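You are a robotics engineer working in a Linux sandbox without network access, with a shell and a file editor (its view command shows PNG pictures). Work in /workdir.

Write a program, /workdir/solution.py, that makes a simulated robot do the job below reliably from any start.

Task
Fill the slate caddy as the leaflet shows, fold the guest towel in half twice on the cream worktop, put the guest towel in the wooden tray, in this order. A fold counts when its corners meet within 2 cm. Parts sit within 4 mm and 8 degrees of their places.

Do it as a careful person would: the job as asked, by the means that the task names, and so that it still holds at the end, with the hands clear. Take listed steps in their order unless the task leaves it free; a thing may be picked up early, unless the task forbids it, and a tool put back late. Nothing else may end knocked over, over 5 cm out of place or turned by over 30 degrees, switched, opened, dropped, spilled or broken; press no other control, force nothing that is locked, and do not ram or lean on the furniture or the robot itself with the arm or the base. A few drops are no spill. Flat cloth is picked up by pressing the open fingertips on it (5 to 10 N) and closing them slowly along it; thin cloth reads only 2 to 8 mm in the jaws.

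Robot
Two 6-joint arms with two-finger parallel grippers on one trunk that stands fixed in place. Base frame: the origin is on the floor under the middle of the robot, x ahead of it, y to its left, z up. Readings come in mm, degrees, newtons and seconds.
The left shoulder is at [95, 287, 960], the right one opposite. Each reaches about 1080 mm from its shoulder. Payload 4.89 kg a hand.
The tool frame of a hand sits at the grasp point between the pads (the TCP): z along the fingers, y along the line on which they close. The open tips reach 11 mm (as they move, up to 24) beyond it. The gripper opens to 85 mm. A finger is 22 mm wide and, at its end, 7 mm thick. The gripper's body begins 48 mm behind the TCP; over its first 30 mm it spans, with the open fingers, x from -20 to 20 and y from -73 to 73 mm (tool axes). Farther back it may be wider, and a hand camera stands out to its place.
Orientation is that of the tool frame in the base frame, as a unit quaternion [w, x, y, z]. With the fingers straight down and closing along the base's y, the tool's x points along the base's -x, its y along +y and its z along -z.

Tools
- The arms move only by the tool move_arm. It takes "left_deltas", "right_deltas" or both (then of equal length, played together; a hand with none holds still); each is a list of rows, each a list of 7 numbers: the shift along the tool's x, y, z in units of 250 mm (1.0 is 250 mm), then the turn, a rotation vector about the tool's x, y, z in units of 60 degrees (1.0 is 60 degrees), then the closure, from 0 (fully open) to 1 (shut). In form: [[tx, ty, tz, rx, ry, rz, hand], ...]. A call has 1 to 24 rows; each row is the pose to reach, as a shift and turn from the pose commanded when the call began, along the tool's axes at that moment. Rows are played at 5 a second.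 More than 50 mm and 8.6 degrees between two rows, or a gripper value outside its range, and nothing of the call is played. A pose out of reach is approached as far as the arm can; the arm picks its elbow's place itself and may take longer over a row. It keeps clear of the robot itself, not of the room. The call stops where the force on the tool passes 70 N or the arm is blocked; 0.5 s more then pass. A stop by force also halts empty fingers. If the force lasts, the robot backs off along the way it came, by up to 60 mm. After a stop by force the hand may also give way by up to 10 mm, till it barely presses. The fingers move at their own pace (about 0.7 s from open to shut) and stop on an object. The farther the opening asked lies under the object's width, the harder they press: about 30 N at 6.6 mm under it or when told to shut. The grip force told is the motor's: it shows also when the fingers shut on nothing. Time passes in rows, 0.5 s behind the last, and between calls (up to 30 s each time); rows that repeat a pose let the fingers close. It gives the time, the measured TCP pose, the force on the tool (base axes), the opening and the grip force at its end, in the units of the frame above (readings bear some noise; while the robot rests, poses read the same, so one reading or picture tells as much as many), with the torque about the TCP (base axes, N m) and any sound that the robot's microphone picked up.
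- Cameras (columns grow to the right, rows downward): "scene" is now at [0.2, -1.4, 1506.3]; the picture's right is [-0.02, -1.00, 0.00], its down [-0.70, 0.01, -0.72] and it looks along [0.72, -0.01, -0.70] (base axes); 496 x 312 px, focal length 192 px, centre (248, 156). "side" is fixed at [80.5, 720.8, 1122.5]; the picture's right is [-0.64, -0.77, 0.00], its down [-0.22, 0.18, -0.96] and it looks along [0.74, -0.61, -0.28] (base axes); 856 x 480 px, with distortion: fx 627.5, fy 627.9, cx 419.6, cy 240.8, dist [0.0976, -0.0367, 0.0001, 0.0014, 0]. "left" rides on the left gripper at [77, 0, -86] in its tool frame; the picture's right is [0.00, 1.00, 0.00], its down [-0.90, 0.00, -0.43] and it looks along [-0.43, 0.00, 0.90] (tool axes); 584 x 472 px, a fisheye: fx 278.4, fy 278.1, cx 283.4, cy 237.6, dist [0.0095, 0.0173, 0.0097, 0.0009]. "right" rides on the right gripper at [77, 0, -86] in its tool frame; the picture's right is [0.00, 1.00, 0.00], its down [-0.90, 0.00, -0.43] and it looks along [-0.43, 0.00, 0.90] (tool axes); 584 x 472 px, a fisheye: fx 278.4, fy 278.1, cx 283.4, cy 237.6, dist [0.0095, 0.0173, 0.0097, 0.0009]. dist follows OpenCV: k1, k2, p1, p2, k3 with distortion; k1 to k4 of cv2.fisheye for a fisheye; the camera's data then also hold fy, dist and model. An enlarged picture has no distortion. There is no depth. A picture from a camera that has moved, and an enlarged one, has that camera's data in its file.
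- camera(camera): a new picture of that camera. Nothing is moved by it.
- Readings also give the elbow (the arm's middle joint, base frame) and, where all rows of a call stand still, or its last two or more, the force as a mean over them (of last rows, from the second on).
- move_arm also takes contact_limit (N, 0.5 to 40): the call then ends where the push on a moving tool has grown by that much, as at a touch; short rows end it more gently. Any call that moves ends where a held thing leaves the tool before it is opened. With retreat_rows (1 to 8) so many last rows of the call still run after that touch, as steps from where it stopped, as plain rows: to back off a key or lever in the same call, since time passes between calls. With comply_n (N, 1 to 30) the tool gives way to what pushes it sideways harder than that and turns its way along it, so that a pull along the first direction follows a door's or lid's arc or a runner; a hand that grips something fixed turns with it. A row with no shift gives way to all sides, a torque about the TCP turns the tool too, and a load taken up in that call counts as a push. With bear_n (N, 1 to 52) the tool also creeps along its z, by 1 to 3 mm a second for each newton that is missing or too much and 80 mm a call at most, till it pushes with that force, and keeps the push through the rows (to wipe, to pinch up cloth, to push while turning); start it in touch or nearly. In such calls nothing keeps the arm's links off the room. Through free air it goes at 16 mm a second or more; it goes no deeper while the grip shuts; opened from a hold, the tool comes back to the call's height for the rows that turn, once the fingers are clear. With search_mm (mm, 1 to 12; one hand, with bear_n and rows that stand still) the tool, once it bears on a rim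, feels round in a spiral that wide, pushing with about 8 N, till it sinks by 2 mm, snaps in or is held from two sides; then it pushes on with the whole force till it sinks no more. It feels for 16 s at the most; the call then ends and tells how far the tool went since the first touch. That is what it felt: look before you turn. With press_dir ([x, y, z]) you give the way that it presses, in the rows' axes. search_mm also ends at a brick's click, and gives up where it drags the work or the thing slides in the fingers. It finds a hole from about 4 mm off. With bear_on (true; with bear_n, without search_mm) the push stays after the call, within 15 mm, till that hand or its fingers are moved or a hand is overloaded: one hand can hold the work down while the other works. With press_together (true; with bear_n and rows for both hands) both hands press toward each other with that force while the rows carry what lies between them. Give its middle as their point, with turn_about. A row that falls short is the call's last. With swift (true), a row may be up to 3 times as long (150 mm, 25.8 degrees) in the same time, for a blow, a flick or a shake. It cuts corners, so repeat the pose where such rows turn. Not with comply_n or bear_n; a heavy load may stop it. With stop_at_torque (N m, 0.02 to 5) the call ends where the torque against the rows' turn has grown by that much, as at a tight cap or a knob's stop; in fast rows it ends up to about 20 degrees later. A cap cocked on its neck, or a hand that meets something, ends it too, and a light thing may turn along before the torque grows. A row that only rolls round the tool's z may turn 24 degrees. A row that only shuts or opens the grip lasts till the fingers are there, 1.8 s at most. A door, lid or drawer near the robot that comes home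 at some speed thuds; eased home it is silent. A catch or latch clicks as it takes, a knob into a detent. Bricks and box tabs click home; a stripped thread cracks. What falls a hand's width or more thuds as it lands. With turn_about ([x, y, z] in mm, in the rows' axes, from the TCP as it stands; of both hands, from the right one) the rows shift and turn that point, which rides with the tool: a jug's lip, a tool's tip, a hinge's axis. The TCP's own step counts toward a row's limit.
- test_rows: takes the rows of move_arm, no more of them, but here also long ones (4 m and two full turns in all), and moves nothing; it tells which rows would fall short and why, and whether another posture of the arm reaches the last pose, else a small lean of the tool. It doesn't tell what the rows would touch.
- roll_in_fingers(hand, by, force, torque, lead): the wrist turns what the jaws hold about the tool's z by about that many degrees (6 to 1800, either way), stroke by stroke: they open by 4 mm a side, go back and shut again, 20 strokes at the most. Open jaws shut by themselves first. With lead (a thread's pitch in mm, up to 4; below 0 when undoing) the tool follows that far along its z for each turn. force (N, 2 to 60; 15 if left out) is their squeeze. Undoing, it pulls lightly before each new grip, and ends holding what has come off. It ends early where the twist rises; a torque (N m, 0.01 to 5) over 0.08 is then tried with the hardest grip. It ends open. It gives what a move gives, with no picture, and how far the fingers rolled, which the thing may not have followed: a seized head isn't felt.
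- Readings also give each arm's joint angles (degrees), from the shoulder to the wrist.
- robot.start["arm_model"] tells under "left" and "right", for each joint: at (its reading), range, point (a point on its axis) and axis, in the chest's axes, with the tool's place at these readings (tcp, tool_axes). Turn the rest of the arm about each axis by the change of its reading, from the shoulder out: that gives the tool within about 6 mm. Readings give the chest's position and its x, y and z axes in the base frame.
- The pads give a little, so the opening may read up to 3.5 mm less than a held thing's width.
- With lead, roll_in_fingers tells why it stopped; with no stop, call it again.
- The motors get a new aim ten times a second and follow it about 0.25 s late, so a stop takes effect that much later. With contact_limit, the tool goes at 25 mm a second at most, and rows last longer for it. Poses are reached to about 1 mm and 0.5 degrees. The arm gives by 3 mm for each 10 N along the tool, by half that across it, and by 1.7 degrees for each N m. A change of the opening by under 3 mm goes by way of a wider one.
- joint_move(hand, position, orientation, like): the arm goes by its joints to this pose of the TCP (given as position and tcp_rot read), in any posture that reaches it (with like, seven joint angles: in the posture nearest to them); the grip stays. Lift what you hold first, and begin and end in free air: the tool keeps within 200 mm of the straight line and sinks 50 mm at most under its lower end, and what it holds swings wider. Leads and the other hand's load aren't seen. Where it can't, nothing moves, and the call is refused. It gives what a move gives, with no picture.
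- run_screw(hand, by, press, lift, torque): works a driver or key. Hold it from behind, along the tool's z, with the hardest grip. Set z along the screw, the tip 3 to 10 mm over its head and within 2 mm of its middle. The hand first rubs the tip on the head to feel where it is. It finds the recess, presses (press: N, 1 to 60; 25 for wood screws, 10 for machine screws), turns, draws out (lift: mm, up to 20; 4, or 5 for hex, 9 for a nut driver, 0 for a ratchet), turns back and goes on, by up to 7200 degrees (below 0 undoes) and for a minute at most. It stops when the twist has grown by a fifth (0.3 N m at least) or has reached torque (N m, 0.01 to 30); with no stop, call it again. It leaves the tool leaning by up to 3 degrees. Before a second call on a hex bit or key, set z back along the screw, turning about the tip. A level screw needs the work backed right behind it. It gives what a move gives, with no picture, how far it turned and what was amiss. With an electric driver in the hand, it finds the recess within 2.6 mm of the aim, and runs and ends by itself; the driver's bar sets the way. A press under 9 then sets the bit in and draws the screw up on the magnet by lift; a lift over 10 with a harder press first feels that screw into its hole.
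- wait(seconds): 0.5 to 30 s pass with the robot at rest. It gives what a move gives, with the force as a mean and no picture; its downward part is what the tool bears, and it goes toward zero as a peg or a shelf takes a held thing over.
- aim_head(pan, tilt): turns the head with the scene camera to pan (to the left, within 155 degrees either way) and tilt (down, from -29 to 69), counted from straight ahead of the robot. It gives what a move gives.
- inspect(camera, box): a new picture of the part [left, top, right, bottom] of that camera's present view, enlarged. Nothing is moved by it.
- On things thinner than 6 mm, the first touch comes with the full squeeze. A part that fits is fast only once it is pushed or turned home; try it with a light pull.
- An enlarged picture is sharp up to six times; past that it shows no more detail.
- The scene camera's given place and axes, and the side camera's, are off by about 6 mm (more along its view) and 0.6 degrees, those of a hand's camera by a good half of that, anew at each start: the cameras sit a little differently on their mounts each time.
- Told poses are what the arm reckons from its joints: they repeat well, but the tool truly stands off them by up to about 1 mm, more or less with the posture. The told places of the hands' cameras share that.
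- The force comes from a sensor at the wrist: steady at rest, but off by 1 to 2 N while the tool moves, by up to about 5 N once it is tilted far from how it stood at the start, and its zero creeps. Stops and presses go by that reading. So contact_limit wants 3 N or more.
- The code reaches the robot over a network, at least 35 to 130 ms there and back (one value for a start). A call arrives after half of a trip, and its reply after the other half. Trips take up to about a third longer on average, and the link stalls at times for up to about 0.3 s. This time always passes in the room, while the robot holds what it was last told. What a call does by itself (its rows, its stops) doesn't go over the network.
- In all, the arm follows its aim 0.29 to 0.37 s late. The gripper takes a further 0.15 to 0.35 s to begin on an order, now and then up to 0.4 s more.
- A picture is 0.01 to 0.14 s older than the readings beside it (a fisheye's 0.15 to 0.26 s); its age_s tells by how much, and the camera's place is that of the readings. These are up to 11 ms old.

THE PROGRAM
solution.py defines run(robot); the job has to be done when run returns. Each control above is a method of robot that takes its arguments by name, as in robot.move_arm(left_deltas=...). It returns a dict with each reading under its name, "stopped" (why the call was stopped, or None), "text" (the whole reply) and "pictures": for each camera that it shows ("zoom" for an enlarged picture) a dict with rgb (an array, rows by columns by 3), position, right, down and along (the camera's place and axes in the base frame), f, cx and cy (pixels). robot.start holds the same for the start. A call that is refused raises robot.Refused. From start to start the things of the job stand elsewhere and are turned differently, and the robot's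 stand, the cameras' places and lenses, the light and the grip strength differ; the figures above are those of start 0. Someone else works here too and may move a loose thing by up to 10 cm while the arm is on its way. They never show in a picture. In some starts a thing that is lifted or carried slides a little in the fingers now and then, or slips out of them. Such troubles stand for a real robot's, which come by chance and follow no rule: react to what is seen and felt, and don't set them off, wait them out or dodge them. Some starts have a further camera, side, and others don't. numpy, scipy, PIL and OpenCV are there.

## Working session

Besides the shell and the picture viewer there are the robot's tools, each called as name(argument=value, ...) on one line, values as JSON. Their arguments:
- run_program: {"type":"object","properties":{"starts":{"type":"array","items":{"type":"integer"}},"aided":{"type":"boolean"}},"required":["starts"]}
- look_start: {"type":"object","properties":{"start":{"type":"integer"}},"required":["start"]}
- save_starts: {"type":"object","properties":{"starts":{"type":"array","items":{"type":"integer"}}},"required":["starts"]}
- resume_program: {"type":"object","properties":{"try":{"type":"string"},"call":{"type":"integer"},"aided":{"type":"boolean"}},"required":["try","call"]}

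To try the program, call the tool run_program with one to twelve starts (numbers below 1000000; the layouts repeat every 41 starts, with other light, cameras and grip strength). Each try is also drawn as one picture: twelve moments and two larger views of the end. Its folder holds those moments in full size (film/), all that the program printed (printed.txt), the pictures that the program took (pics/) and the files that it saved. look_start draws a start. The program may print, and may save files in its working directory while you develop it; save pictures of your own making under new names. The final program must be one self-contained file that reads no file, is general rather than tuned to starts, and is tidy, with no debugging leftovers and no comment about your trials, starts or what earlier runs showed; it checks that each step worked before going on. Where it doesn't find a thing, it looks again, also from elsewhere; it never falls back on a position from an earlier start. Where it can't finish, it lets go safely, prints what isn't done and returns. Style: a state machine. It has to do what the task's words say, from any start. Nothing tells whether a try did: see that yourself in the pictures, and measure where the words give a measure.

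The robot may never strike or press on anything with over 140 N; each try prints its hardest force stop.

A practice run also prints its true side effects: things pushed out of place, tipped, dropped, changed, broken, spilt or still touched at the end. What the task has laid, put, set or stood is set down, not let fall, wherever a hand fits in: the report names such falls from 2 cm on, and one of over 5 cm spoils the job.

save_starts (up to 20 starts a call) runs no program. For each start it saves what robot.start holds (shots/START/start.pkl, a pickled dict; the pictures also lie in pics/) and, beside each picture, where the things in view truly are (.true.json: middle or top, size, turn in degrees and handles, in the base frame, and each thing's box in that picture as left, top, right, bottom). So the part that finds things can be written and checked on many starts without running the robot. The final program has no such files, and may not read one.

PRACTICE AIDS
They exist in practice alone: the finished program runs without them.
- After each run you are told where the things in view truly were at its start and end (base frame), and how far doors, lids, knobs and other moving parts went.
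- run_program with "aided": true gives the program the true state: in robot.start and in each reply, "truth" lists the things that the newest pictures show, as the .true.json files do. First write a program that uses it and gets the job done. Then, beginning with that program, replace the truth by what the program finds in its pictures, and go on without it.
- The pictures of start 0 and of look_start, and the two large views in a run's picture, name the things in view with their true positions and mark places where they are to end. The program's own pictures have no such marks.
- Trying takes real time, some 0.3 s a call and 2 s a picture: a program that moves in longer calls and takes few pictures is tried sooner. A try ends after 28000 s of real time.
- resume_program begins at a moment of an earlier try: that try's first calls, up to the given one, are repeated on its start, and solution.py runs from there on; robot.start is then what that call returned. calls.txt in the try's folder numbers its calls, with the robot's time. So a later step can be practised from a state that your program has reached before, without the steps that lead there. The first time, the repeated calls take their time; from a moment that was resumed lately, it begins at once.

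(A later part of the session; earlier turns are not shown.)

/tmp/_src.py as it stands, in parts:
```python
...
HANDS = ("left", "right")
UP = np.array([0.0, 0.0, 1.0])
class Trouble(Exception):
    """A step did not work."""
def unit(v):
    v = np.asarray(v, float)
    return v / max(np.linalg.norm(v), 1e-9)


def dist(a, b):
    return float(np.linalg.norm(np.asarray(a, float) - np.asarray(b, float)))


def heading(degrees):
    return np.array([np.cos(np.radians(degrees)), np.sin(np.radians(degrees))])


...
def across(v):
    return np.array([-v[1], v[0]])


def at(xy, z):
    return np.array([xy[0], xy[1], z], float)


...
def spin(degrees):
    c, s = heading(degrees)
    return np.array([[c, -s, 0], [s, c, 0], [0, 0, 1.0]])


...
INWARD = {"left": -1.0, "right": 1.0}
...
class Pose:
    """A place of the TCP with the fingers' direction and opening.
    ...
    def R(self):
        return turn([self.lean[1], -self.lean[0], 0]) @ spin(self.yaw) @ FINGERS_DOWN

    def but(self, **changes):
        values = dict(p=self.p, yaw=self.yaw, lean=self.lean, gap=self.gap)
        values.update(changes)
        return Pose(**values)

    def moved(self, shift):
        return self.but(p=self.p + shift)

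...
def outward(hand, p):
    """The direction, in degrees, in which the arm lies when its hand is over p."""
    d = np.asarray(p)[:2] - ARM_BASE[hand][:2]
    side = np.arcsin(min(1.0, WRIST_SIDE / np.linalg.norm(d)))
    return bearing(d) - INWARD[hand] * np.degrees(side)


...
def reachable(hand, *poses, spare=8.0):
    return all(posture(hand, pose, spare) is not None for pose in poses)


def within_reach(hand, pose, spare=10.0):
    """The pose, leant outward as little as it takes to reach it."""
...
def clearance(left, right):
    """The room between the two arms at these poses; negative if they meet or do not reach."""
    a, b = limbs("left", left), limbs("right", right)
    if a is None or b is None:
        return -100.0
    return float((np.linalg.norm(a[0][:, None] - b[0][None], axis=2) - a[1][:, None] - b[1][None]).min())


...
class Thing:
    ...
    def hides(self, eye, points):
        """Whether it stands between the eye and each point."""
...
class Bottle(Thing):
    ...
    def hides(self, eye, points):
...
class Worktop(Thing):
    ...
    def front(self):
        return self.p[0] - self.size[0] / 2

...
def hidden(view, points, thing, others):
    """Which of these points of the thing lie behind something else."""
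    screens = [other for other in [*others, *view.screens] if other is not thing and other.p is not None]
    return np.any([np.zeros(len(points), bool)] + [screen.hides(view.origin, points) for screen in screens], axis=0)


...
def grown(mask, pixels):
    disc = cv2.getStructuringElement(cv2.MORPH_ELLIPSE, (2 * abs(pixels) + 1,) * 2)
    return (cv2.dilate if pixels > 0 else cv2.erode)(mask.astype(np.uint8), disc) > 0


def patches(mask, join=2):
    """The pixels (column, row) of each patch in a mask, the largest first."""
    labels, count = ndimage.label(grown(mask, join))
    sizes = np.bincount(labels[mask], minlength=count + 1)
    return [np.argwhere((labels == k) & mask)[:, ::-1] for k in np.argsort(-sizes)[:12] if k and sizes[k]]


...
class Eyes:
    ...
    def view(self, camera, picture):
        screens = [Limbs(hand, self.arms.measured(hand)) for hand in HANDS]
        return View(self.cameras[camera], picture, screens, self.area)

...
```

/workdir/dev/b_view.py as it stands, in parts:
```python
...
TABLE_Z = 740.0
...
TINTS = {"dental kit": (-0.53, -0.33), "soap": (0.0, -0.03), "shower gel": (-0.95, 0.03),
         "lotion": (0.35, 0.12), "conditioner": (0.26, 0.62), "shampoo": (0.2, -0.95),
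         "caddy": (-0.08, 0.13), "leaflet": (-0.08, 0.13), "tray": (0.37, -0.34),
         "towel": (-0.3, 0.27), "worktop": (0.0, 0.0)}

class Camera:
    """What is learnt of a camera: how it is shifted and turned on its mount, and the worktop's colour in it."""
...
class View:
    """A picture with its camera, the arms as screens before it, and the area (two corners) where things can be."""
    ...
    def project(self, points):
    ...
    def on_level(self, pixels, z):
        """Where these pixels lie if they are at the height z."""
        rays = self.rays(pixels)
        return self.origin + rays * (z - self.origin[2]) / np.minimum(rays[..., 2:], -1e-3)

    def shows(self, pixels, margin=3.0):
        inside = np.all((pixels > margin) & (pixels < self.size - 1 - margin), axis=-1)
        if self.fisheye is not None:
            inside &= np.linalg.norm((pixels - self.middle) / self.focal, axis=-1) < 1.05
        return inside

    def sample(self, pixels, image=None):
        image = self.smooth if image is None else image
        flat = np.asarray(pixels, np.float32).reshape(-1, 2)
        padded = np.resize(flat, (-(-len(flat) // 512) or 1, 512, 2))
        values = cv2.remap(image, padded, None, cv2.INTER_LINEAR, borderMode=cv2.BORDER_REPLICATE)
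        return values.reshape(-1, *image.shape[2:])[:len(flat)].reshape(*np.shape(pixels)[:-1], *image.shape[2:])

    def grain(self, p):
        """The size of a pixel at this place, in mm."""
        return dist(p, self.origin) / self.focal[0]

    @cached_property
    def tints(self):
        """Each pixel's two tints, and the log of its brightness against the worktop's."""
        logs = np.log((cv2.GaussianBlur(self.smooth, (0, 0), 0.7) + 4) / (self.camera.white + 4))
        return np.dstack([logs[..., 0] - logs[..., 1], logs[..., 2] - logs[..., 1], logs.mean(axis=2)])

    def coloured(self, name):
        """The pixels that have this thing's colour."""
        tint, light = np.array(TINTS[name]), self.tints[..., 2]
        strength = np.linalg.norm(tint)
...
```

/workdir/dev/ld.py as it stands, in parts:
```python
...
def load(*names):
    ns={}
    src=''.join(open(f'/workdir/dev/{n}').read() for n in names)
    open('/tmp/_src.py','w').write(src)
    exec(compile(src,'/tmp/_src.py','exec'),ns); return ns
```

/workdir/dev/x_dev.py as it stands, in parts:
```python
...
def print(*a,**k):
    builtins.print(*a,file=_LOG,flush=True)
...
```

View /workdir/out/m1.png

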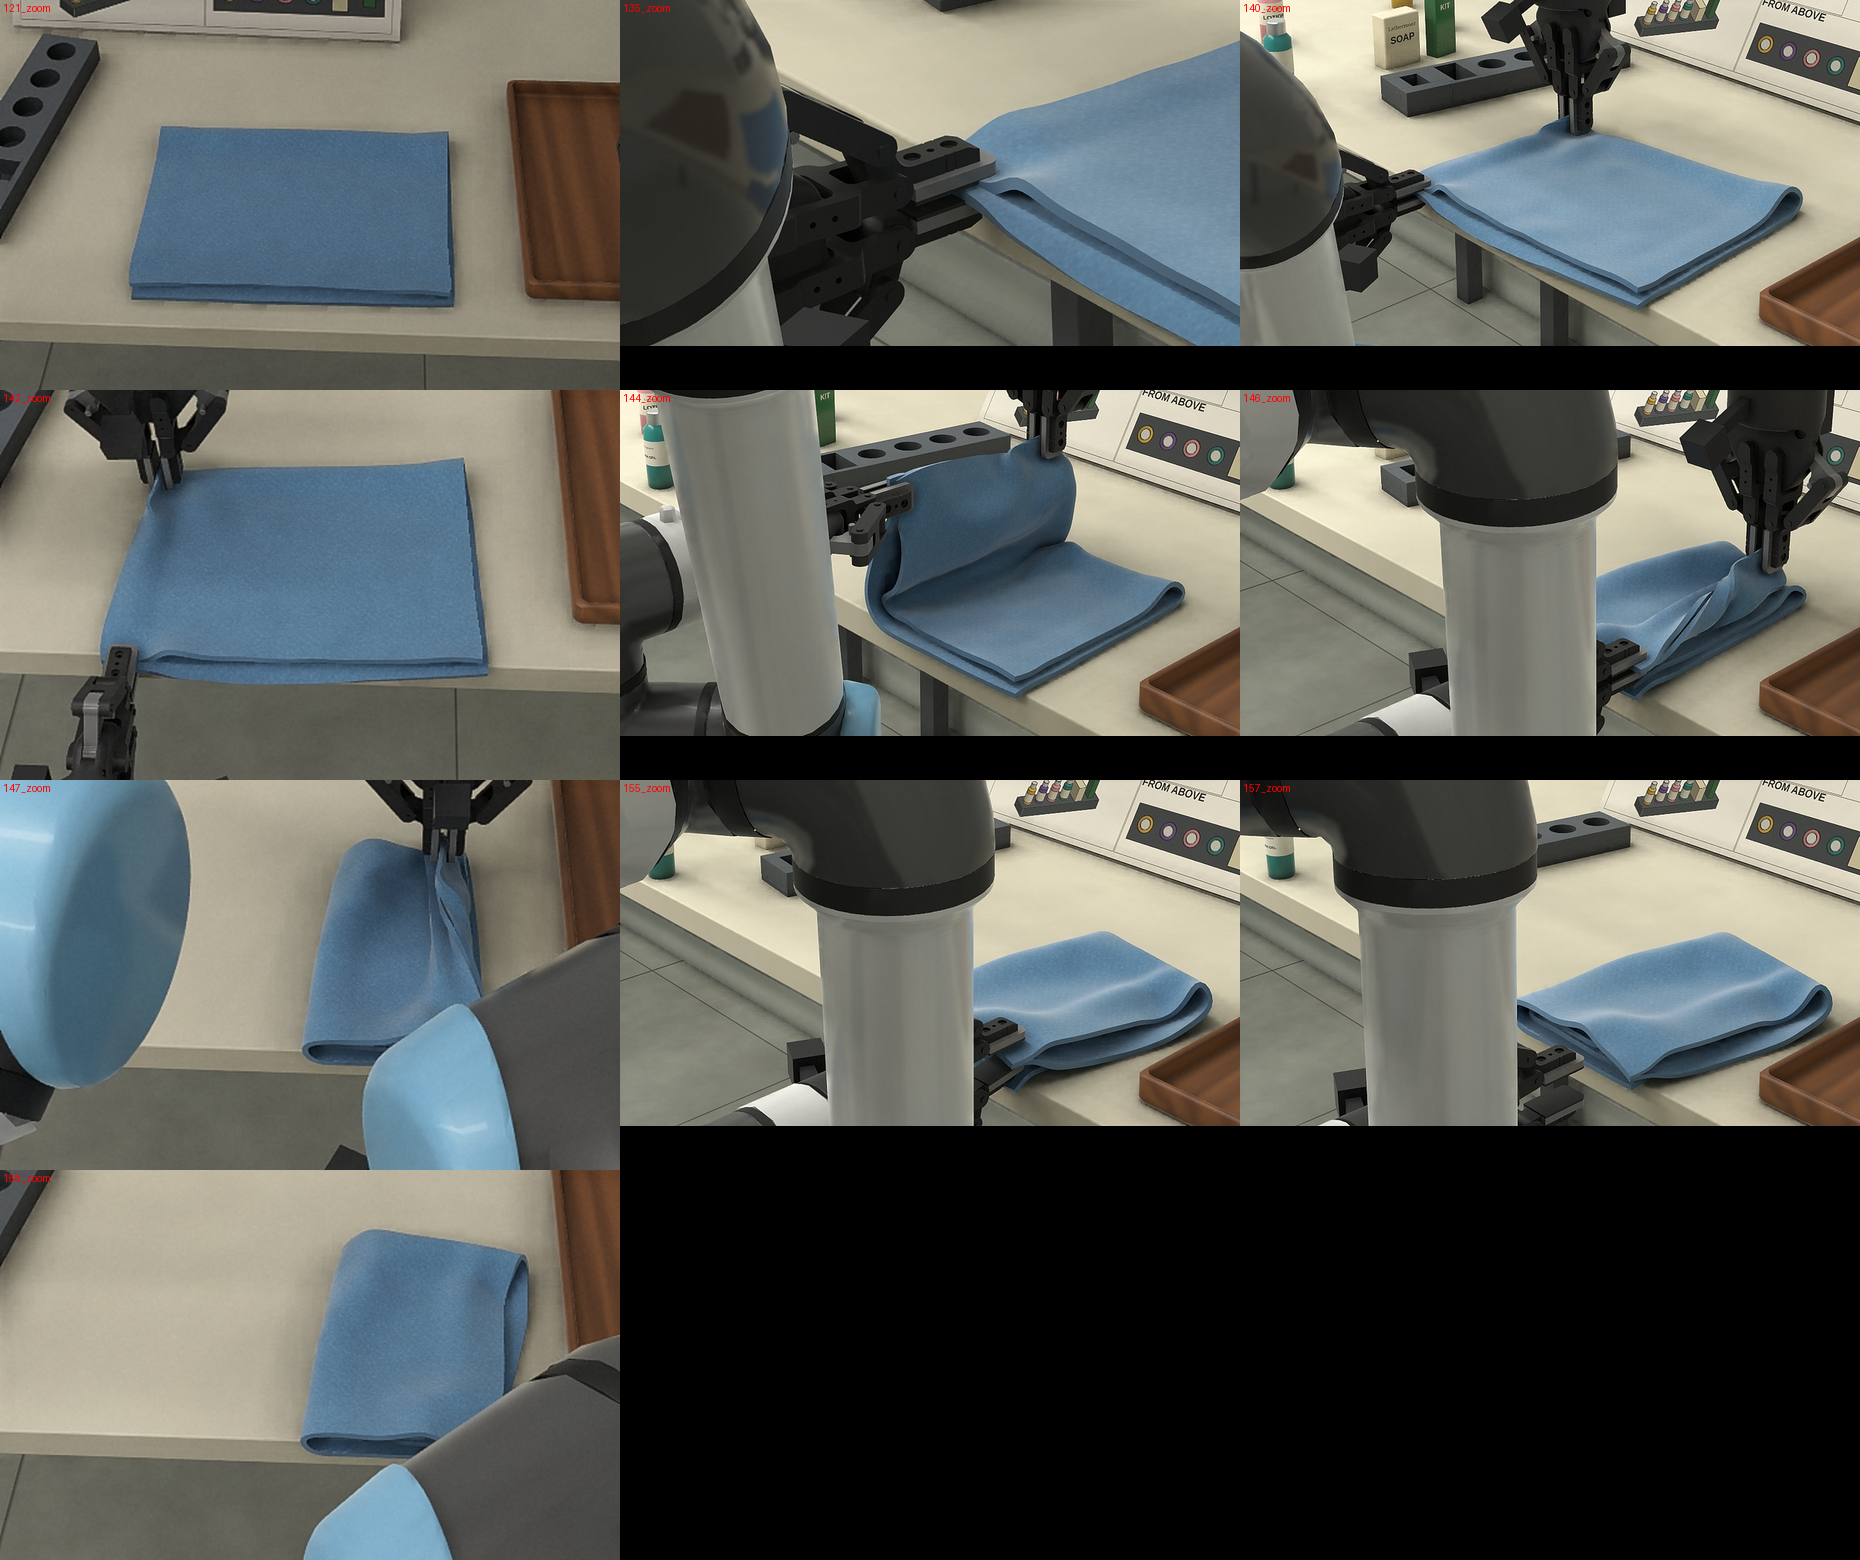

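View /workdir/out/m2.png

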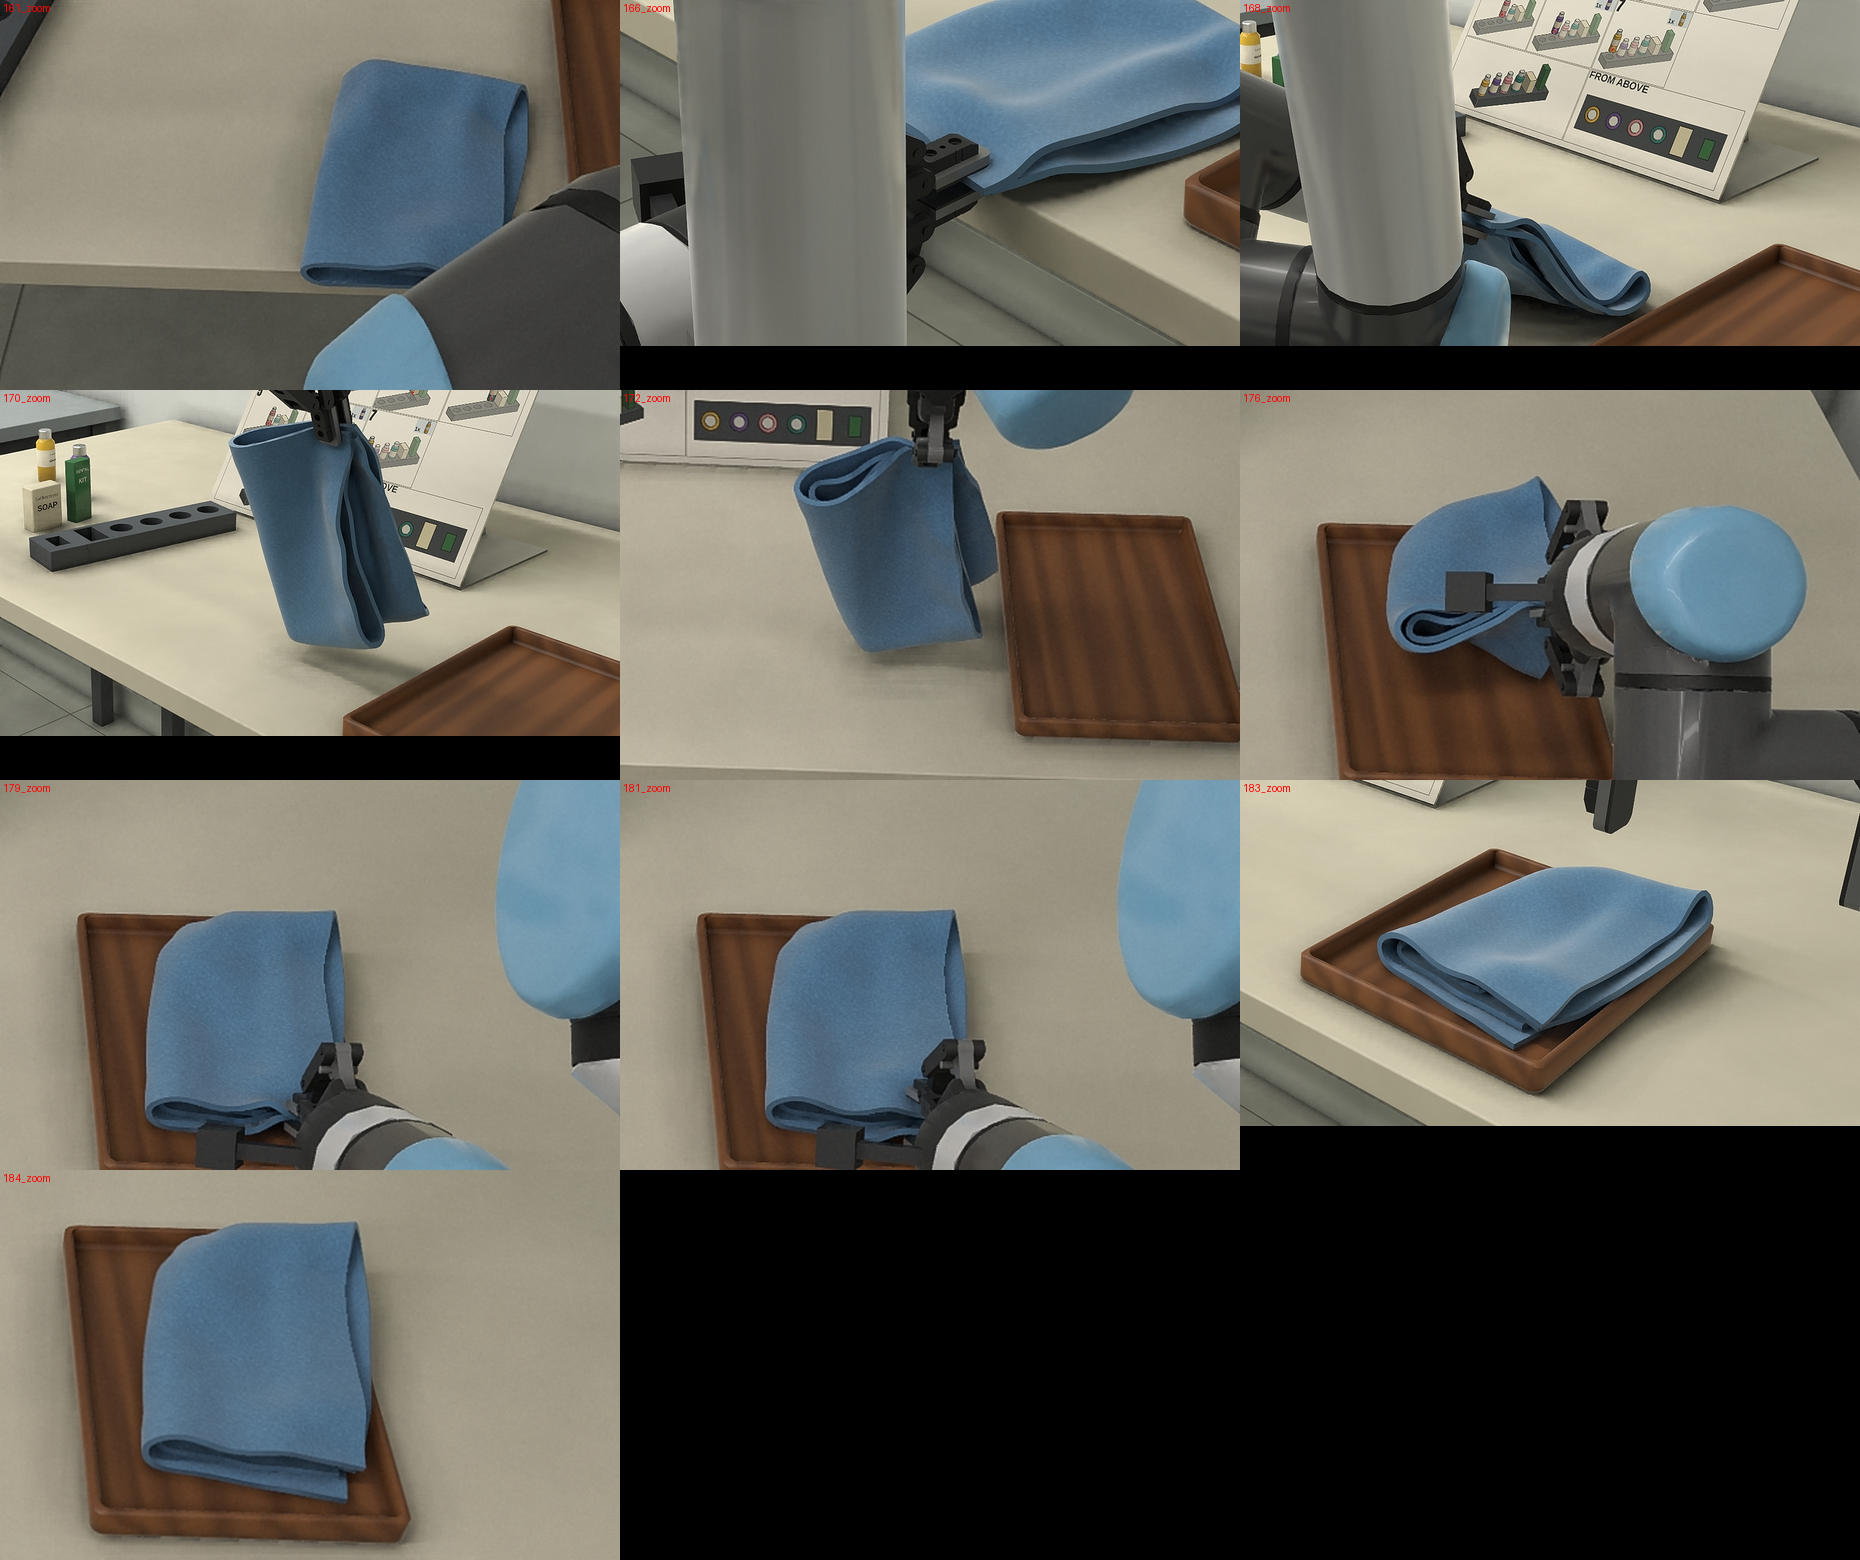

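```bash
cd /workdir; cat > /tmp/rig.py <<'E'
from vv import *
np.set_printoptions(linewidth=200,suppress=True)
for s in (3,9,12,16,23,31):
    D=pickle.load(open(f'/workdir/runs/011_start{s}/scan.pkl','rb'))
    last=None; out=''
    for d in D:
        h=d['holder']; a=d['aim'][h]; k=1 if h=='right' else 2
        if h!=last: out+=f"\n{s} {h} lean{np.round(a['lean'])} "; last=h
        c=[(spin(-a['yaw'])@(o[k]-a['p'])) for o in d['own']]
        out+=f"| {a['yaw']:.0f}:{c[0][0]:.0f},{c[0][1]:.0f},{c[0][2]:.0f} ({c[1][0]-c[0][0]:.0f},{c[1][1]-c[0][1]:.0f}) "
    print(out,end='')
import json
ys=Counter()
for s in range(41):
    T={t['name']:t for t in json.load(open(f'/workdir/shots/{s}/pics/000_scene.true.json'))['things']}
    ys[tuple(T['cream worktop']['top'][:2])]+=1
print(); print(ys)
E
dev/py /tmp/rig.py
```

```text
3 right lean[0. 0.] | -80:-70,-27,-215 (-3,8) | -40:-70,-36,-213 (-0,-1) | 0:-67,-39,-214 (0,-4) | 40:-69,-37,-214 (3,-8) | 80:-75,-25,-215 (2,-10) | -94:-75,26,-224 (1,1) 
3 left lean[11. -5.] | -150:-49,20,-234 (3,5) | -120:-36,27,-233 (1,0) | -90:-26,35,-230 (3,3) | -60:-16,45,-228 (3,2) | -30:-17,42,-229 (3,2) | 140:-37,-42,-245 (-2,7) 
9 right lean[0. 0.] | -80:82,-15,-242 (-0,-2) | -40:74,-38,-242 (4,8) | 0:92,-19,-240 (0,-6) | 40:47,67,-248 (7,-2) | 80:79,48,-255 (-5,2) | 76:59,64,-255 (4,-2) 
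9 left lean[ 5. -2.] | -150:-36,50,-221 (-3,-3) | -120:-36,48,-222 (-2,-2) | -90:-45,40,-220 (-1,-1) | -60:-47,30,-220 (-2,-5) | -30:-50,9,-221 (-0,-6) | 67:-56,21,-223 (2,-10) | 77:-60,-8,-223 (0,-2) | 5:-56,4,-219 (-3,3) 
12 right lean[6. 2.] | -80:67,53,-230 (1,-0) | -40:75,55,-228 (-2,4) | 0:92,29,-225 (0,1) | 40:93,17,-229 (-1,-6) | 80:89,7,-233 (2,-3) | 114:81,-35,-233 (0,1) | 150:85,-17,-234 (-1,1) 
12 left lean[13. -5.] | -150:-64,33,-216 (2,3) | -120:-51,36,-216 (-2,-1) | -90:-33,55,-214 (4,4) | -60:-13,69,-211 (3,2) | -30:-2,70,-209 (-4,-1) | 150:-45,-25,-228 (3,-2) 
16 right lean[5. 2.] | -80:-63,35,-225 (-1,-1) | -40:-42,60,-224 (-1,-1) | 0:-29,67,-223 (0,0) | 40:-19,72,-222 (-1,-0) | 80:-0,83,-222 (2,1) | 26:-7,82,-222 (0,1) 
16 left lean[0. 0.] | -150:105,30,-233 (-2,2) | -120:89,47,-234 (1,-2) | -90:107,20,-234 (3,-3) | -60:104,26,-235 (1,0) | -30:101,34,-235 (2,-1) | -132:92,43,-236 (1,-0) 
23 right lean[5. 2.] | -80:-72,37,-224 (-1,-2) | -40:-37,72,-224 (-2,-1) | 0:-33,73,-224 (-2,-4) | 40:-44,62,-224 (2,1) | 80:-53,58,-226 (2,2) | -14:-83,10,-220 (1,4) | -9:-79,20,-221 (0,0) | -98:-80,10,-225 (-0,2) 
23 left lean[0. 0.] | -150:114,14,-228 (2,-9) | -120:43,-122,-222 (-1,-3) | -90:32,-126,-221 (-7,-1) | -60:-36,23,-230 (7,3) | -30:-33,29,-229 (1,0) | 106:-39,16,-231 (-1,-3) 
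31 right lean[0. 0.] | -80:46,75,-217 (0,1) | -40:50,72,-218 (-1,0) | 0:64,72,-215 (-1,-1) | 40:68,71,-215 (-3,-0) | 80:68,71,-215 (-4,0) | 66:71,74,-213 (-0,1) 
31 left lean[11. -5.] | -150:-61,38,-218 (2,2) | -120:-32,67,-218 (6,2) | -90:-45,54,-217 (3,5) | -60:-44,48,-215 (3,7) | -30:-48,37,-214 (-0,4) | 108:-70,5,-221 (-1,-2) Traceback (most recent call last):
  File "/tmp/rig.py", line 16, in <module>
    ys[tuple(T['cream worktop']['top'][:2])]+=1
             ~^^^^^^^^^^^^^^^^^
KeyError: 'cream worktop'
```

```bash
cd /workdir; cat > /tmp/reach.py <<'E'
from vv import *
import json
ys=Counter(); rows=[]
for s in range(41):
    T={}
    for f in glob.glob(f'/workdir/shots/{s}/pics/*.true.json'):
        for t in json.load(open(f))['things']: T[t['name']]=t
    tr=T['towel tray']['top']; c=T['slate caddy']
    a=np.radians(c['yaw']); pts=np.array([[i*30,j*135] for i in(-1,1) for j in (-1,1)])@np.array([[np.cos(a),np.sin(a)],[-np.sin(a),np.cos(a)]])+c['centre'][:2]
    ys[tuple(tr[:2])]+=1; rows.append((int(tr[1]),int(pts[:,1].min()-tr[1]-95)))
print(sorted(ys.items())); print(sorted(rows))
def maxlean(h,p,yaw,hd=0):
    ok=[l for l in range(40,101,2) if reachable(h,Pose(p,yaw+hd,heading(hd)*l))]
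    return max(ok) if ok else 0
for yaw in(-90,90):
  print('right yaw',yaw)
  for x,z in((570,745),(620,745),(665,795),(715,795),(760,850),(850,950)):
    print(x,z,[maxlean('right',[x,y,z],yaw) for y in range(-400,251,50)])
for h in HANDS:
  for hd in(-30,-15,0,15,30):
    print(h,hd,[min(maxlean(h,[570,y,745],w,hd) for w in (-90,0,90)) for y in range(-400,251,50)])
print(list(range(-400,251,50)))
E
dev/py /tmp/reach.py
```

```text
[((770.0, -435.0), 18), ((770.0, -385.0), 1), ((770.0, -335.0), 6), ((770.0, -285.0), 4), ((770.0, -235.0), 5), ((820.0, -435.0), 1), ((820.0, -385.0), 1), ((820.0, -335.0), 5)]
[(-435, 362), (-435, 364), (-435, 375), (-435, 376), (-435, 383), (-435, 387), (-435, 391), (-435, 393), (-435, 396), (-435, 405), (-435, 409), (-435, 420), (-435, 445), (-435, 468), (-435, 471), (-435, 482), (-435, 494), (-435, 510), (-435, 515), (-385, 366), (-385, 498), (-335, 373), (-335, 384), (-335, 387), (-335, 394), (-335, 420), (-335, 430), (-335, 434), (-335, 434), (-335, 476), (-335, 485), (-335, 504), (-285, 367), (-285, 395), (-285, 398), (-285, 457), (-235, 369), (-235, 424), (-235, 452), (-235, 452), (-235, 498)]
right yaw -90
570 745 [62, 62, 64, 68, 74, 78, 84, 90, 96, 100, 100, 100, 100, 96]
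620 745 [70, 70, 72, 76, 80, 84, 90, 96, 100, 100, 100, 100, 100, 92]
665 795 [78, 80, 82, 84, 88, 92, 96, 100, 100, 100, 100, 100, 100, 92]
715 795 [86, 86, 88, 92, 94, 100, 100, 100, 100, 100, 100, 100, 96, 86]
760 850 [96, 96, 98, 100, 100, 100, 100, 100, 100, 100, 100, 100, 96, 84]
850 950 [100, 100, 100, 100, 100, 100, 100, 100, 100, 100, 100, 96, 84, 0]
right yaw 90
570 745 [62, 62, 64, 68, 74, 78, 84, 90, 96, 100, 100, 100, 100, 96]
620 745 [70, 70, 72, 76, 80, 84, 90, 96, 100, 100, 100, 100, 100, 92]
665 795 [78, 80, 82, 84, 88, 92, 96, 100, 100, 100, 100, 100, 100, 92]
715 795 [86, 86, 88, 92, 94, 100, 100, 100, 100, 100, 100, 100, 96, 86]
760 850 [96, 96, 98, 100, 100, 100, 100, 100, 100, 100, 100, 100, 96, 84]
850 950 [100, 100, 100, 100, 100, 100, 100, 100, 100, 100, 100, 96, 84, 0]
left -30 [88, 100, 100, 100, 100, 100, 100, 92, 86, 80, 76, 72, 70, 70]
left -15 [76, 88, 100, 100, 100, 100, 100, 98, 90, 84, 78, 72, 68, 66]
left 0 [64, 78, 86, 96, 100, 100, 100, 100, 96, 90, 84, 78, 74, 68]
left 15 [0, 70, 74, 76, 80, 96, 98, 100, 100, 96, 92, 88, 82, 76]
left 30 [0, 0, 0, 0, 0, 70, 70, 72, 74, 76, 82, 92, 90, 86]
right -30 [72, 76, 82, 86, 90, 92, 82, 76, 74, 72, 70, 70, 0, 0]
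right -15 [64, 66, 72, 76, 82, 88, 92, 96, 100, 100, 98, 96, 80, 76]
right 0 [62, 62, 64, 68, 74, 78, 84, 90, 96, 100, 100, 100, 100, 96]
right 15 [68, 66, 66, 66, 68, 72, 78, 84, 90, 98, 100, 100, 100, 100]
right 30 [78, 76, 72, 70, 70, 72, 76, 80, 86, 92, 100, 100, 100, 100]
[-400, -350, -300, -250, -200, -150, -100, -50, 0, 50, 100, 150, 200, 250]
```

```bash
cd /workdir
sed -i 's/"towel": (-0.3, 0.27)/"towel": (-0.46, 0.44)/' dev/b_view.py
cat > /tmp/tint.py <<'E'
from vv import *
np.set_printoptions(precision=2,suppress=True,linewidth=200)
for s in (3,9,12,16,23,31):
    D=pickle.load(open(f'/workdir/runs/011_start{s}/scan.pkl','rb'))
    for k in('scene','hand'):
      for d in (D[2],D[-2]):
        c=Camera(); 
        try: v=View(c,d['pics'][k])
        except Exception as e: print(s,k,'nowhite'); continue
        t=v.tints; al=t[...,:2]@unit((-.46,.44)); a2=t[...,:2]@across(unit((-.46,.44)))
        m=grown(grown(al>0.4,-3),0); P=patches(m)[0]; M=np.zeros(m.shape,bool); M[P[:,1],P[:,0]]=1
        bg=~grown(M,12)&(t[...,2]>-2)
        print(s,k,'cloth along',np.percentile(al[M],[1,50,99]),'aside',np.percentile(a2[M],[1,99]),'light',np.percentile(t[...,2][M],[1,50]),'bg along',np.percentile(al[bg],[50,90,97,99.5]))
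E
dev/py /tmp/tint.py
```

```text
3 scene cloth along [0.42 0.48 0.54] aside [-0.03  0.03] light [-1.25 -0.39] bg along [0.06 0.1  0.16 0.48]
3 scene cloth along [0.43 0.5  0.57] aside [-0.03  0.02] light [-1.49 -0.56] bg along [0.06 0.1  0.18 0.45]
3 hand cloth along [0.44 0.5  0.56] aside [-0.02  0.04] light [-1.21 -0.45] bg along [0.09 0.11 0.12 0.14]
3 hand cloth along [0.42 0.49 0.53] aside [-0.03  0.05] light [-0.9  -0.78] bg along [0.07 0.11 0.13 0.42]
9 scene cloth along [0.42 0.46 0.48] aside [0.05 0.09] light [0.06 0.09] bg along [0.06 0.33 0.47 0.49]
9 scene cloth along [0.43 0.49 0.52] aside [-0.03  0.03] light [-1.1  -0.44] bg along [0.06 0.12 0.42 0.46]
9 hand cloth along [0.41 0.49 0.5 ] aside [-0.02  0.02] light [-0.5  -0.27] bg along [0.08 0.1  0.11 0.13]
9 hand cloth along [0.43 0.48 0.57] aside [-0.02  0.07] light [-1.49 -0.71] bg along [0.07 0.1  0.11 0.21]
12 scene cloth along [0.42 0.49 0.53] aside [-0.03  0.04] light [-0.76 -0.46] bg along [0.07 0.18 0.49 0.5 ]
12 scene cloth along [0.43 0.51 0.54] aside [-0.03  0.04] light [-1.3  -0.46] bg along [0.05 0.1  0.24 0.44]
12 hand cloth along [0.41 0.5  0.57] aside [-0.03  0.07] light [-1.15 -0.42] bg along [0.09 0.11 0.12 0.21]
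12 hand cloth along [0.43 0.49 0.52] aside [-0.    0.06] light [-1.01 -0.94] bg along [0.07 0.1  0.11 0.25]
16 scene cloth along [0.42 0.46 0.47] aside [0.05 0.08] light [-0.06 -0.03] bg along [0.05 0.16 0.47 0.52]
16 scene cloth along [0.42 0.48 0.6 ] aside [-0.04  0.05] light [-1.36 -0.55] bg along [0.06 0.12 0.42 0.48]
16 hand cloth along [0.42 0.48 0.53] aside [-0.03  0.03] light [-0.95 -0.38] bg along [0.08 0.1  0.11 0.44]
16 hand cloth along [0.42 0.47 0.5 ] aside [-0.01  0.04] light [-0.86 -0.74] bg along [0.06 0.1  0.37 0.59]
23 scene cloth along [0.42 0.48 0.56] aside [-0.03  0.03] light [-1.45 -0.77] bg along [0.04 0.1  0.46 0.46]
23 scene cloth along [0.42 0.49 0.72] aside [-0.01  0.04] light [-1.86 -0.57] bg along [0.05 0.11 0.42 0.48]
23 hand cloth along [0.41 0.49 0.57] aside [-0.02  0.05] light [-1.23 -0.39] bg along [0.08 0.1  0.1  0.33]
23 hand cloth along [0.42 0.47 0.54] aside [-0.    0.07] light [-1.57 -0.85] bg along [0.07 0.1  0.12 0.33]
31 scene cloth along [0.42 0.48 0.54] aside [-0.03  0.03] light [-0.97 -0.61] bg along [0.05 0.09 0.1  0.46]
31 scene cloth along [0.43 0.49 0.56] aside [-0.03  0.03] light [-1.33 -0.57] bg along [0.05 0.1  0.17 0.44]
31 hand cloth along [0.42 0.49 0.57] aside [-0.04  0.07] light [-1.46 -0.48] bg along [0.08 0.11 0.12 0.15]
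31 hand cloth along [0.42 0.48 0.51] aside [-0.02  0.05] light [-0.95 -0.83] bg along [0.07 0.1  0.13 0.41]
```

```bash
cd /workdir; sed -i 's/"towel": (-0.46, 0.44)/"towel": (-0.35, 0.33)/' dev/b_view.py
cat > /tmp/reach2.py <<'E'
from vv import *
for front in(595,645):
 for holder,ys in(('right',(-200,-130,-70)),('left',(-70,0))):
  free='left' if holder=='right' else 'right'; s=INWARD[free]
  for y in ys:
    p=np.array([front+70,y,1255.]); H=within_reach(holder,Pose(p,outward(holder,p),gap=0))
    yaws=[w for w in range(-260,261,5) if reachable(holder,H.but(yaw=w))]
    out=f"{front} {holder} y{y} lean{np.linalg.norm(H.lean):.0f} yaw {min(yaws)}..{max(yaws)} view:"
    for hd in(20,30):
      for z in(1110,980):
        ok=[l for l in range(50,91,2) if reachable(free,Pose(at(p[:2]-heading(s*hd)*180,z),s*hd,heading(s*hd)*l))]
        V=Pose(at(p[:2]-heading(s*hd)*180,z),s*hd,heading(s*hd)*68)
        cl=min(clearance(**{holder:H.but(yaw=w),free:V}) for w in yaws[::6])
        out+=f" [{hd},{z}] {max(ok) if ok else 0}/{cl:.0f}"
    ok=[]
    for hd in range(-20,140,10):
        B=at(p[:2]-heading(s*hd)*90,1030); G=Pose(B,s*hd,heading(s*hd)*72,46)
        if reachable(free,G,G.moved(-G.R[:,2]*90)): ok.append((hd,int(min(clearance(**{holder:H.but(yaw=w),free:G}) for w in yaws[::6]))))
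    print(out,'grasp',[h for h,c in ok],min(c for h,c in ok))
E
dev/py /tmp/reach2.py
```

```text
595 right y-200 lean0 yaw -155..175 view: [20,1110] 90/192 [20,980] 90/291 [30,1110] 90/192 [30,980] 90/291 grasp [-10, 0, 10, 20, 30, 40, 50, 60, 70, 80] 199
595 right y-130 lean0 yaw -150..180 view: [20,1110] 90/192 [20,980] 90/291 [30,1110] 90/193 [30,980] 90/291 grasp [-10, 0, 10, 20, 30, 40, 50, 60, 70, 80, 110, 120] 199
595 right y-70 lean0 yaw -145..185 view: [20,1110] 90/192 [20,980] 90/291 [30,1110] 90/192 [30,980] 90/291 grasp [-20, -10, 0, 10, 20, 30, 40, 50, 60, 70, 110, 120] 165
595 left y-70 lean12 yaw -195..135 view: [20,1110] 90/193 [20,980] 86/291 [30,1110] 90/193 [30,980] 84/291 grasp [-20, -10, 0, 10, 20, 30, 40, 50, 60, 90, 100, 110, 120] 199
595 left y0 lean4 yaw -190..140 view: [20,1110] 90/193 [20,980] 90/291 [30,1110] 90/193 [30,980] 88/291 grasp [-20, -10, 0, 10, 20, 30, 40, 50, 60, 100, 110, 120] 168
645 right y-200 lean0 yaw -160..175 view: [20,1110] 90/192 [20,980] 90/291 [30,1110] 90/192 [30,980] 90/291 grasp [-20, -10, 0, 10, 20, 30, 40, 50, 60, 70, 80] 151
645 right y-130 lean2 yaw -150..180 view: [20,1110] 90/193 [20,980] 90/291 [30,1110] 90/193 [30,980] 90/291 grasp [-20, -10, 0, 10, 20, 30, 40, 50, 60, 70, 80, 110] 146
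645 right y-70 lean6 yaw -150..185 view: [20,1110] 90/193 [20,980] 90/291 [30,1110] 90/193 [30,980] 90/291 grasp [-20, -10, 0, 10, 20, 30, 40, 50, 60, 70, 110] 159
645 left y-70 lean18 yaw -195..140 view: [20,1110] 90/185 [20,980] 90/286 [30,1110] 90/191 [30,980] 88/290 grasp [-20, -10, 0, 10, 20, 30, 40, 50, 60, 90, 100, 110] 192
645 left y0 lean12 yaw -190..145 view: [20,1110] 90/192 [20,980] 90/291 [30,1110] 90/193 [30,980] 90/291 grasp [-20, -10, 0, 10, 20, 30, 40, 50, 60, 70, 100, 110] 179
```

```bash
cd /workdir; python3 - <<'E'
import re
p='dev/b_view.py'; s=open(p).read()
old=s[s.index('    @cached_property\n    def work_area'):s.index('    @cached_property\n    def edge_field')]
new='''    def past_arms(self, overhang):
        """The pixels that look past the arms at the area where things can be, or so far before its front."""
        pixels = np.mgrid[2:self.size[1]:4, 2:self.size[0]:4][::-1].transpose(1, 2, 0)
        spots = self.on_level(pixels, TABLE_Z + 5)
        low, high = self.area[0] - (overhang, 0), self.area[1]
        mask = self.shows(pixels) & np.all((spots[..., :2] > low) & (spots[..., :2] < high), axis=2)
        for screen in self.screens:
            mask[mask] = ~screen.hides(self.origin, spots[mask])
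        return cv2.resize(mask.astype(np.uint8), tuple(self.size), interpolation=cv2.INTER_NEAREST) > 0

    @cached_property
    def work_area(self):
        return self.past_arms(0.0)

'''
open(p,'w').write(s.replace(old,new))
E
cat > dev/h_cloth.py <<'E'


# ----------------------------------------------------------------------------
# Seeing the towel
# ----------------------------------------------------------------------------

TOWEL_LENGTH, TOWEL_WIDTH = 405.0, 272.0
LEVEL = np.eye(3)[:2]


def cloth_pixels(view):
    """The pixels that show the towel; bluish grey counts only beside its full colour."""
    tinted = view.coloured("towel")
    core = tinted & (view.tints[..., :2] @ unit(TINTS["towel"]) > 0.37)
    return grown(tinted & grown(grown(core, -1), 3), 1)


def straight_line(points):
    """The middle and the direction, from first to last, of a line through these points, and their scatter about it."""
    middle = points.mean(axis=0)
    _, spreads, axes = np.linalg.svd(points - middle, full_matrices=False)
    return middle, axes[0] * np.sign(axes[0] @ (points[-1] - points[0])), spreads[1] / np.sqrt(len(points))


class Corner:
    """A point of an outline with the two edges that leave it, and how far each runs straight."""

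    def __init__(self, p, edges, lengths):
        self.p, self.edges, self.lengths = p, np.array(edges), np.array(lengths)

    @property
    def angle(self):
        return np.degrees(np.arccos(np.clip(self.edges[0] @ self.edges[1], -1, 1)))

    @property
    def inward(self):
        return unit(self.edges.sum(axis=0))


class Outline:
    """The outline of the largest patch of a mask, as it falls on a plane; it has a point for each mm."""

    def __init__(self, view, mask, origin, axes):
        self.eye, self.origin, self.axes = view.origin, np.array(origin, float), np.array(axes)
        contours, _ = cv2.findContours(mask.astype(np.uint8), cv2.RETR_EXTERNAL, cv2.CHAIN_APPROX_NONE)
        pixels = max(contours, key=cv2.contourArea, default=np.zeros((1, 1, 2)))[:, 0].astype(float)
        if len(pixels) < 100:
            raise Trouble("the towel is not in view")
        rays, normal = view.rays(ndimage.gaussian_filter1d(pixels, 1.0, axis=0, mode="wrap")), np.cross(*self.axes)
        depths = np.clip((self.origin - self.eye) @ normal / (rays @ normal), 50, 2000)
        flat = (self.eye + rays * depths[:, None] - self.origin) @ self.axes.T
        self.area = cv2.contourArea(flat.astype(np.float32), oriented=True)
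        flat, self.area = flat[::1 if self.area > 0 else -1], abs(self.area)
        lengths = np.cumsum(np.linalg.norm(flat - np.roll(flat, 1, axis=0), axis=1))
        self.flat = np.column_stack([np.interp(np.arange(lengths[-1]), lengths, values, period=lengths[-1])
                                     for values in flat.T])
        self.points = self.origin + self.flat @ self.axes
        self.clear = view.shows(view.project(self.points), 5.0) & ~hidden(view, self.points, None, ())

    def run(self, index, first, last):
        """The indices from first to last, counted along the outline from this index."""
        return (index + np.arange(first, last, np.sign(last - first))) % len(self.flat)

    def tips(self, scale, widest):
        """The indices at which the outline, taken at this scale, is pointed, with an angle under widest."""
        ahead, behind = (np.roll(self.flat, shift, axis=0) - self.flat for shift in (-scale, scale))
        angles = np.degrees(np.arctan2(behind[:, 1], behind[:, 0]) - np.arctan2(ahead[:, 1], ahead[:, 0])) % 360
        sharpest = ndimage.minimum_filter1d(angles, 2 * scale + 1, mode="wrap")
        return [index for index in np.flatnonzero((angles == sharpest) & (angles < widest)) if self.clear[index]]

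    def tip(self, index, scale):
        """The outline's point at this index with the chords that leave it."""
        ends = self.points[(index + np.array([scale, -scale])) % len(self.flat)]
        return Corner(self.points[index], [unit(end - self.points[index]) for end in ends], (scale, scale))

    def corner(self, index, longest):
        """Where the straight stretches on both sides of a tip meet."""
        lines = []
        for way in (1, -1):
            for length in range(longest, 10, -4):
                run = self.run(index, 3 * way, length * way)
                middle, edge, scatter = straight_line(self.flat[run])
                if scatter < 0.6 and self.clear[run].all():
                    break
            lines.append((middle, edge, length))
        middles, edges, lengths = map(np.array, zip(*lines))
        steps = np.linalg.lstsq(edges.T * (1, -1), middles[1] - middles[0], rcond=None)[0]
        p = middles[0] + steps[0] * edges[0]
        p = p if dist(p, self.flat[index]) < 6 else self.flat[index]
        return Corner(self.origin + p @ self.axes, edges @ self.axes, lengths)

    def corner_near(self, xy, reach):
        """The square corner that is nearest to this place, or None."""
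        corners = [self.corner(index, 44) for index in self.tips(20, 125)]
        return min((corner for corner in corners if dist(corner.p[:2], xy) < reach),
                   key=lambda corner: dist(corner.p[:2], xy), default=None)


def lying_outline(view, z):
    return Outline(view, cloth_pixels(view) & view.past_arms(80.0), UP * z, LEVEL)


def hanging_outline(view, top, facing=None):
    """The outline on an upright plane through top, which faces the camera unless another way is given."""
    facing = unit((top - view.origin)[:2]) if facing is None else facing
    mask = cloth_pixels(view)
    labels, _ = ndimage.label(mask)
    pixels = view.project(top + np.mgrid[-40:41:10, -40:41:10, -300:-100:10].reshape(3, -1).T)
    seen = view.sample(pixels[view.shows(pixels)].round(), labels.astype(np.float32)).astype(int)
    return Outline(view, mask & (labels == np.bincount(seen[seen > 0], minlength=1).argmax()), top,
                   [at(across(facing), 0), UP])


class Flap:
    """A corner that stands out from the hanging towel: its place p and the direction of its lower edge."""

    def __init__(self, eyes, corners):
        rays = [unit(corner.p - eye) for eye, corner in zip(eyes, corners)]
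        steps = np.linalg.lstsq(np.column_stack([rays[0], -rays[1]]), eyes[1] - eyes[0], rcond=None)[0]
        ends = [eye + step * ray for eye, step, ray in zip(eyes, steps, rays)]
        self.p, self.doubt = np.mean(ends, axis=0), dist(*ends)
        lower = [min(corner.edges, key=lambda edge: edge[2]) for corner in corners]
        edge = np.cross(*(np.cross(ray, edge) for ray, edge in zip(rays, lower)))
        self.edge = unit(edge * (edge @ lower[0]))


def side_corners(outline, top):
    """The sharp corners at the sides of the hanging towel, about as far below its top as its short edge is long."""
    corners = []
    for index in outline.tips(12, 135):
        corner = outline.corner(index, 28)
        low, high = np.argsort(corner.edges[:, 2])
        if (150 < top[2] - corner.p[2] < 310 and corner.angle < 122 and corner.edges[high, 2] > 0.6
                and -0.8 < corner.edges[low, 2] < 0.4 and corner.lengths[low] > 12):
            corners.append(corner)
    return corners
E
cat > /tmp/sc.py <<'E'
from vv import *
np.set_printoptions(precision=2,suppress=True,linewidth=200)
for s in (3,9,12,16,23,31):
    D=pickle.load(open(f'/workdir/runs/011_start{s}/scan.pkl','rb'))
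    out=''
    for d in D:
        c=Camera(); h=d['holder']; top=d['aim'][h]['p']; B=d['own'][1][1 if h=='right' else 2]
        v=View(c,d['pics']['hand'])
        o=hanging_outline(v,top)
        out+=f" |{h[0]}"
        for k in side_corners(o,top):
            ray=unit(k.p-v.origin); e=np.linalg.norm(np.cross(ray,B-v.origin)); low=np.argmin(k.edges[:,2])
            out+=f" {'B' if e<15 else 'x'}(e{e:.0f} d{top[2]-k.p[2]:.0f} a{k.angle:.0f} s{np.degrees(np.arcsin(k.edges[low,2])):.0f} l{k.lengths[low]})"
    print(s,out)
E
dev/py /tmp/sc.py
```

```text
Traceback (most recent call last):
  File "/tmp/sc.py", line 9, in <module>
    o=hanging_outline(v,top)
  File "/tmp/_src.py", line 1628, in hanging_outline
    return Outline(view, mask & (labels == np.bincount(seen[seen > 0], minlength=1).argmax()), top,
  File "/tmp/_src.py", line 1566, in __init__
    raise Trouble("the towel is not in view")
Trouble: the towel is not in view
```

```bash
cd /workdir; python3 - <<'E'
s=open('/tmp/sc.py').read()
s=s.replace("    out=''\n","    out=''; C={'right':Camera(),'left':Camera()}; View(C['right'],D[2]['pics']['hand']); View(C['left'],[d for d in D if d['holder']=='left'][4]['pics']['hand'])\n").replace("c=Camera(); h=d['holder'];","h=d['holder']; c=C[h];").replace("        o=hanging_outline(v,top)\n","        try: o=hanging_outline(v,top)\n        except Trouble: out+=' |none'; continue\n")
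open('/tmp/sc.py','w').write(s)
E
dev/py /tmp/sc.py
```

```text
3  |r |r x(e133 d298 a72 s9 l16) B(e3 d208 a95 s-31 l28) |r B(e2 d213 a101 s-40 l28) |r |r |r B(e4 d220 a114 s-50 l28) |l |l |l |l |l |l
9  |r |r |r |r |r |r |l |l |l |l B(e2 d224 a89 s-20 l16) |l B(e0 d221 a107 s-34 l24) |l |l |l x(e19 d235 a116 s-45 l28)
12  |r |r x(e25 d250 a116 s-36 l28) |r |r B(e2 d227 a106 s-27 l28) |r |r |r x(e30 d261 a115 s-38 l28) |l B(e3 d219 a99 s-29 l28) |l |l |l |l |l
16  |r B(e9 d234 a112 s-39 l28) |r |r |r B(e5 d215 a101 s-28 l28) |r B(e6 d216 a95 s-29 l28) |r |l |l |l B(e3 d229 a92 s-22 l28) |l B(e3 d230 a95 s-33 l28) |l x(e51 d280 a115 s-48 l28) |l
23  |r |r B(e14 d239 a109 s-41 l16) |r |r B(e5 d218 a93 s-29 l28) |r B(e6 d221 a106 s-44 l28) |r B(e4 d213 a101 s-32 l28) |r B(e3 d214 a98 s-31 l28) |r |l x(e30 d265 a106 s-50 l28) |l B(e5 d214 a89 s-33 l28) |l B(e5 d208 a97 s-45 l28) |l |l |l x(e37 d261 a111 s-49 l24)
31  |r |r B(e1 d218 a108 s-24 l28) |r B(e2 d211 a97 s-25 l28) |r |r |r |l B(e4 d217 a98 s-31 l28) |l B(e4 d216 a98 s-31 l28) |l |l |l x(e78 d286 a116 s-52 l28) |l B(e3 d218 a106 s-14 l16) x(e52 d278 a97 s-14 l16)
```

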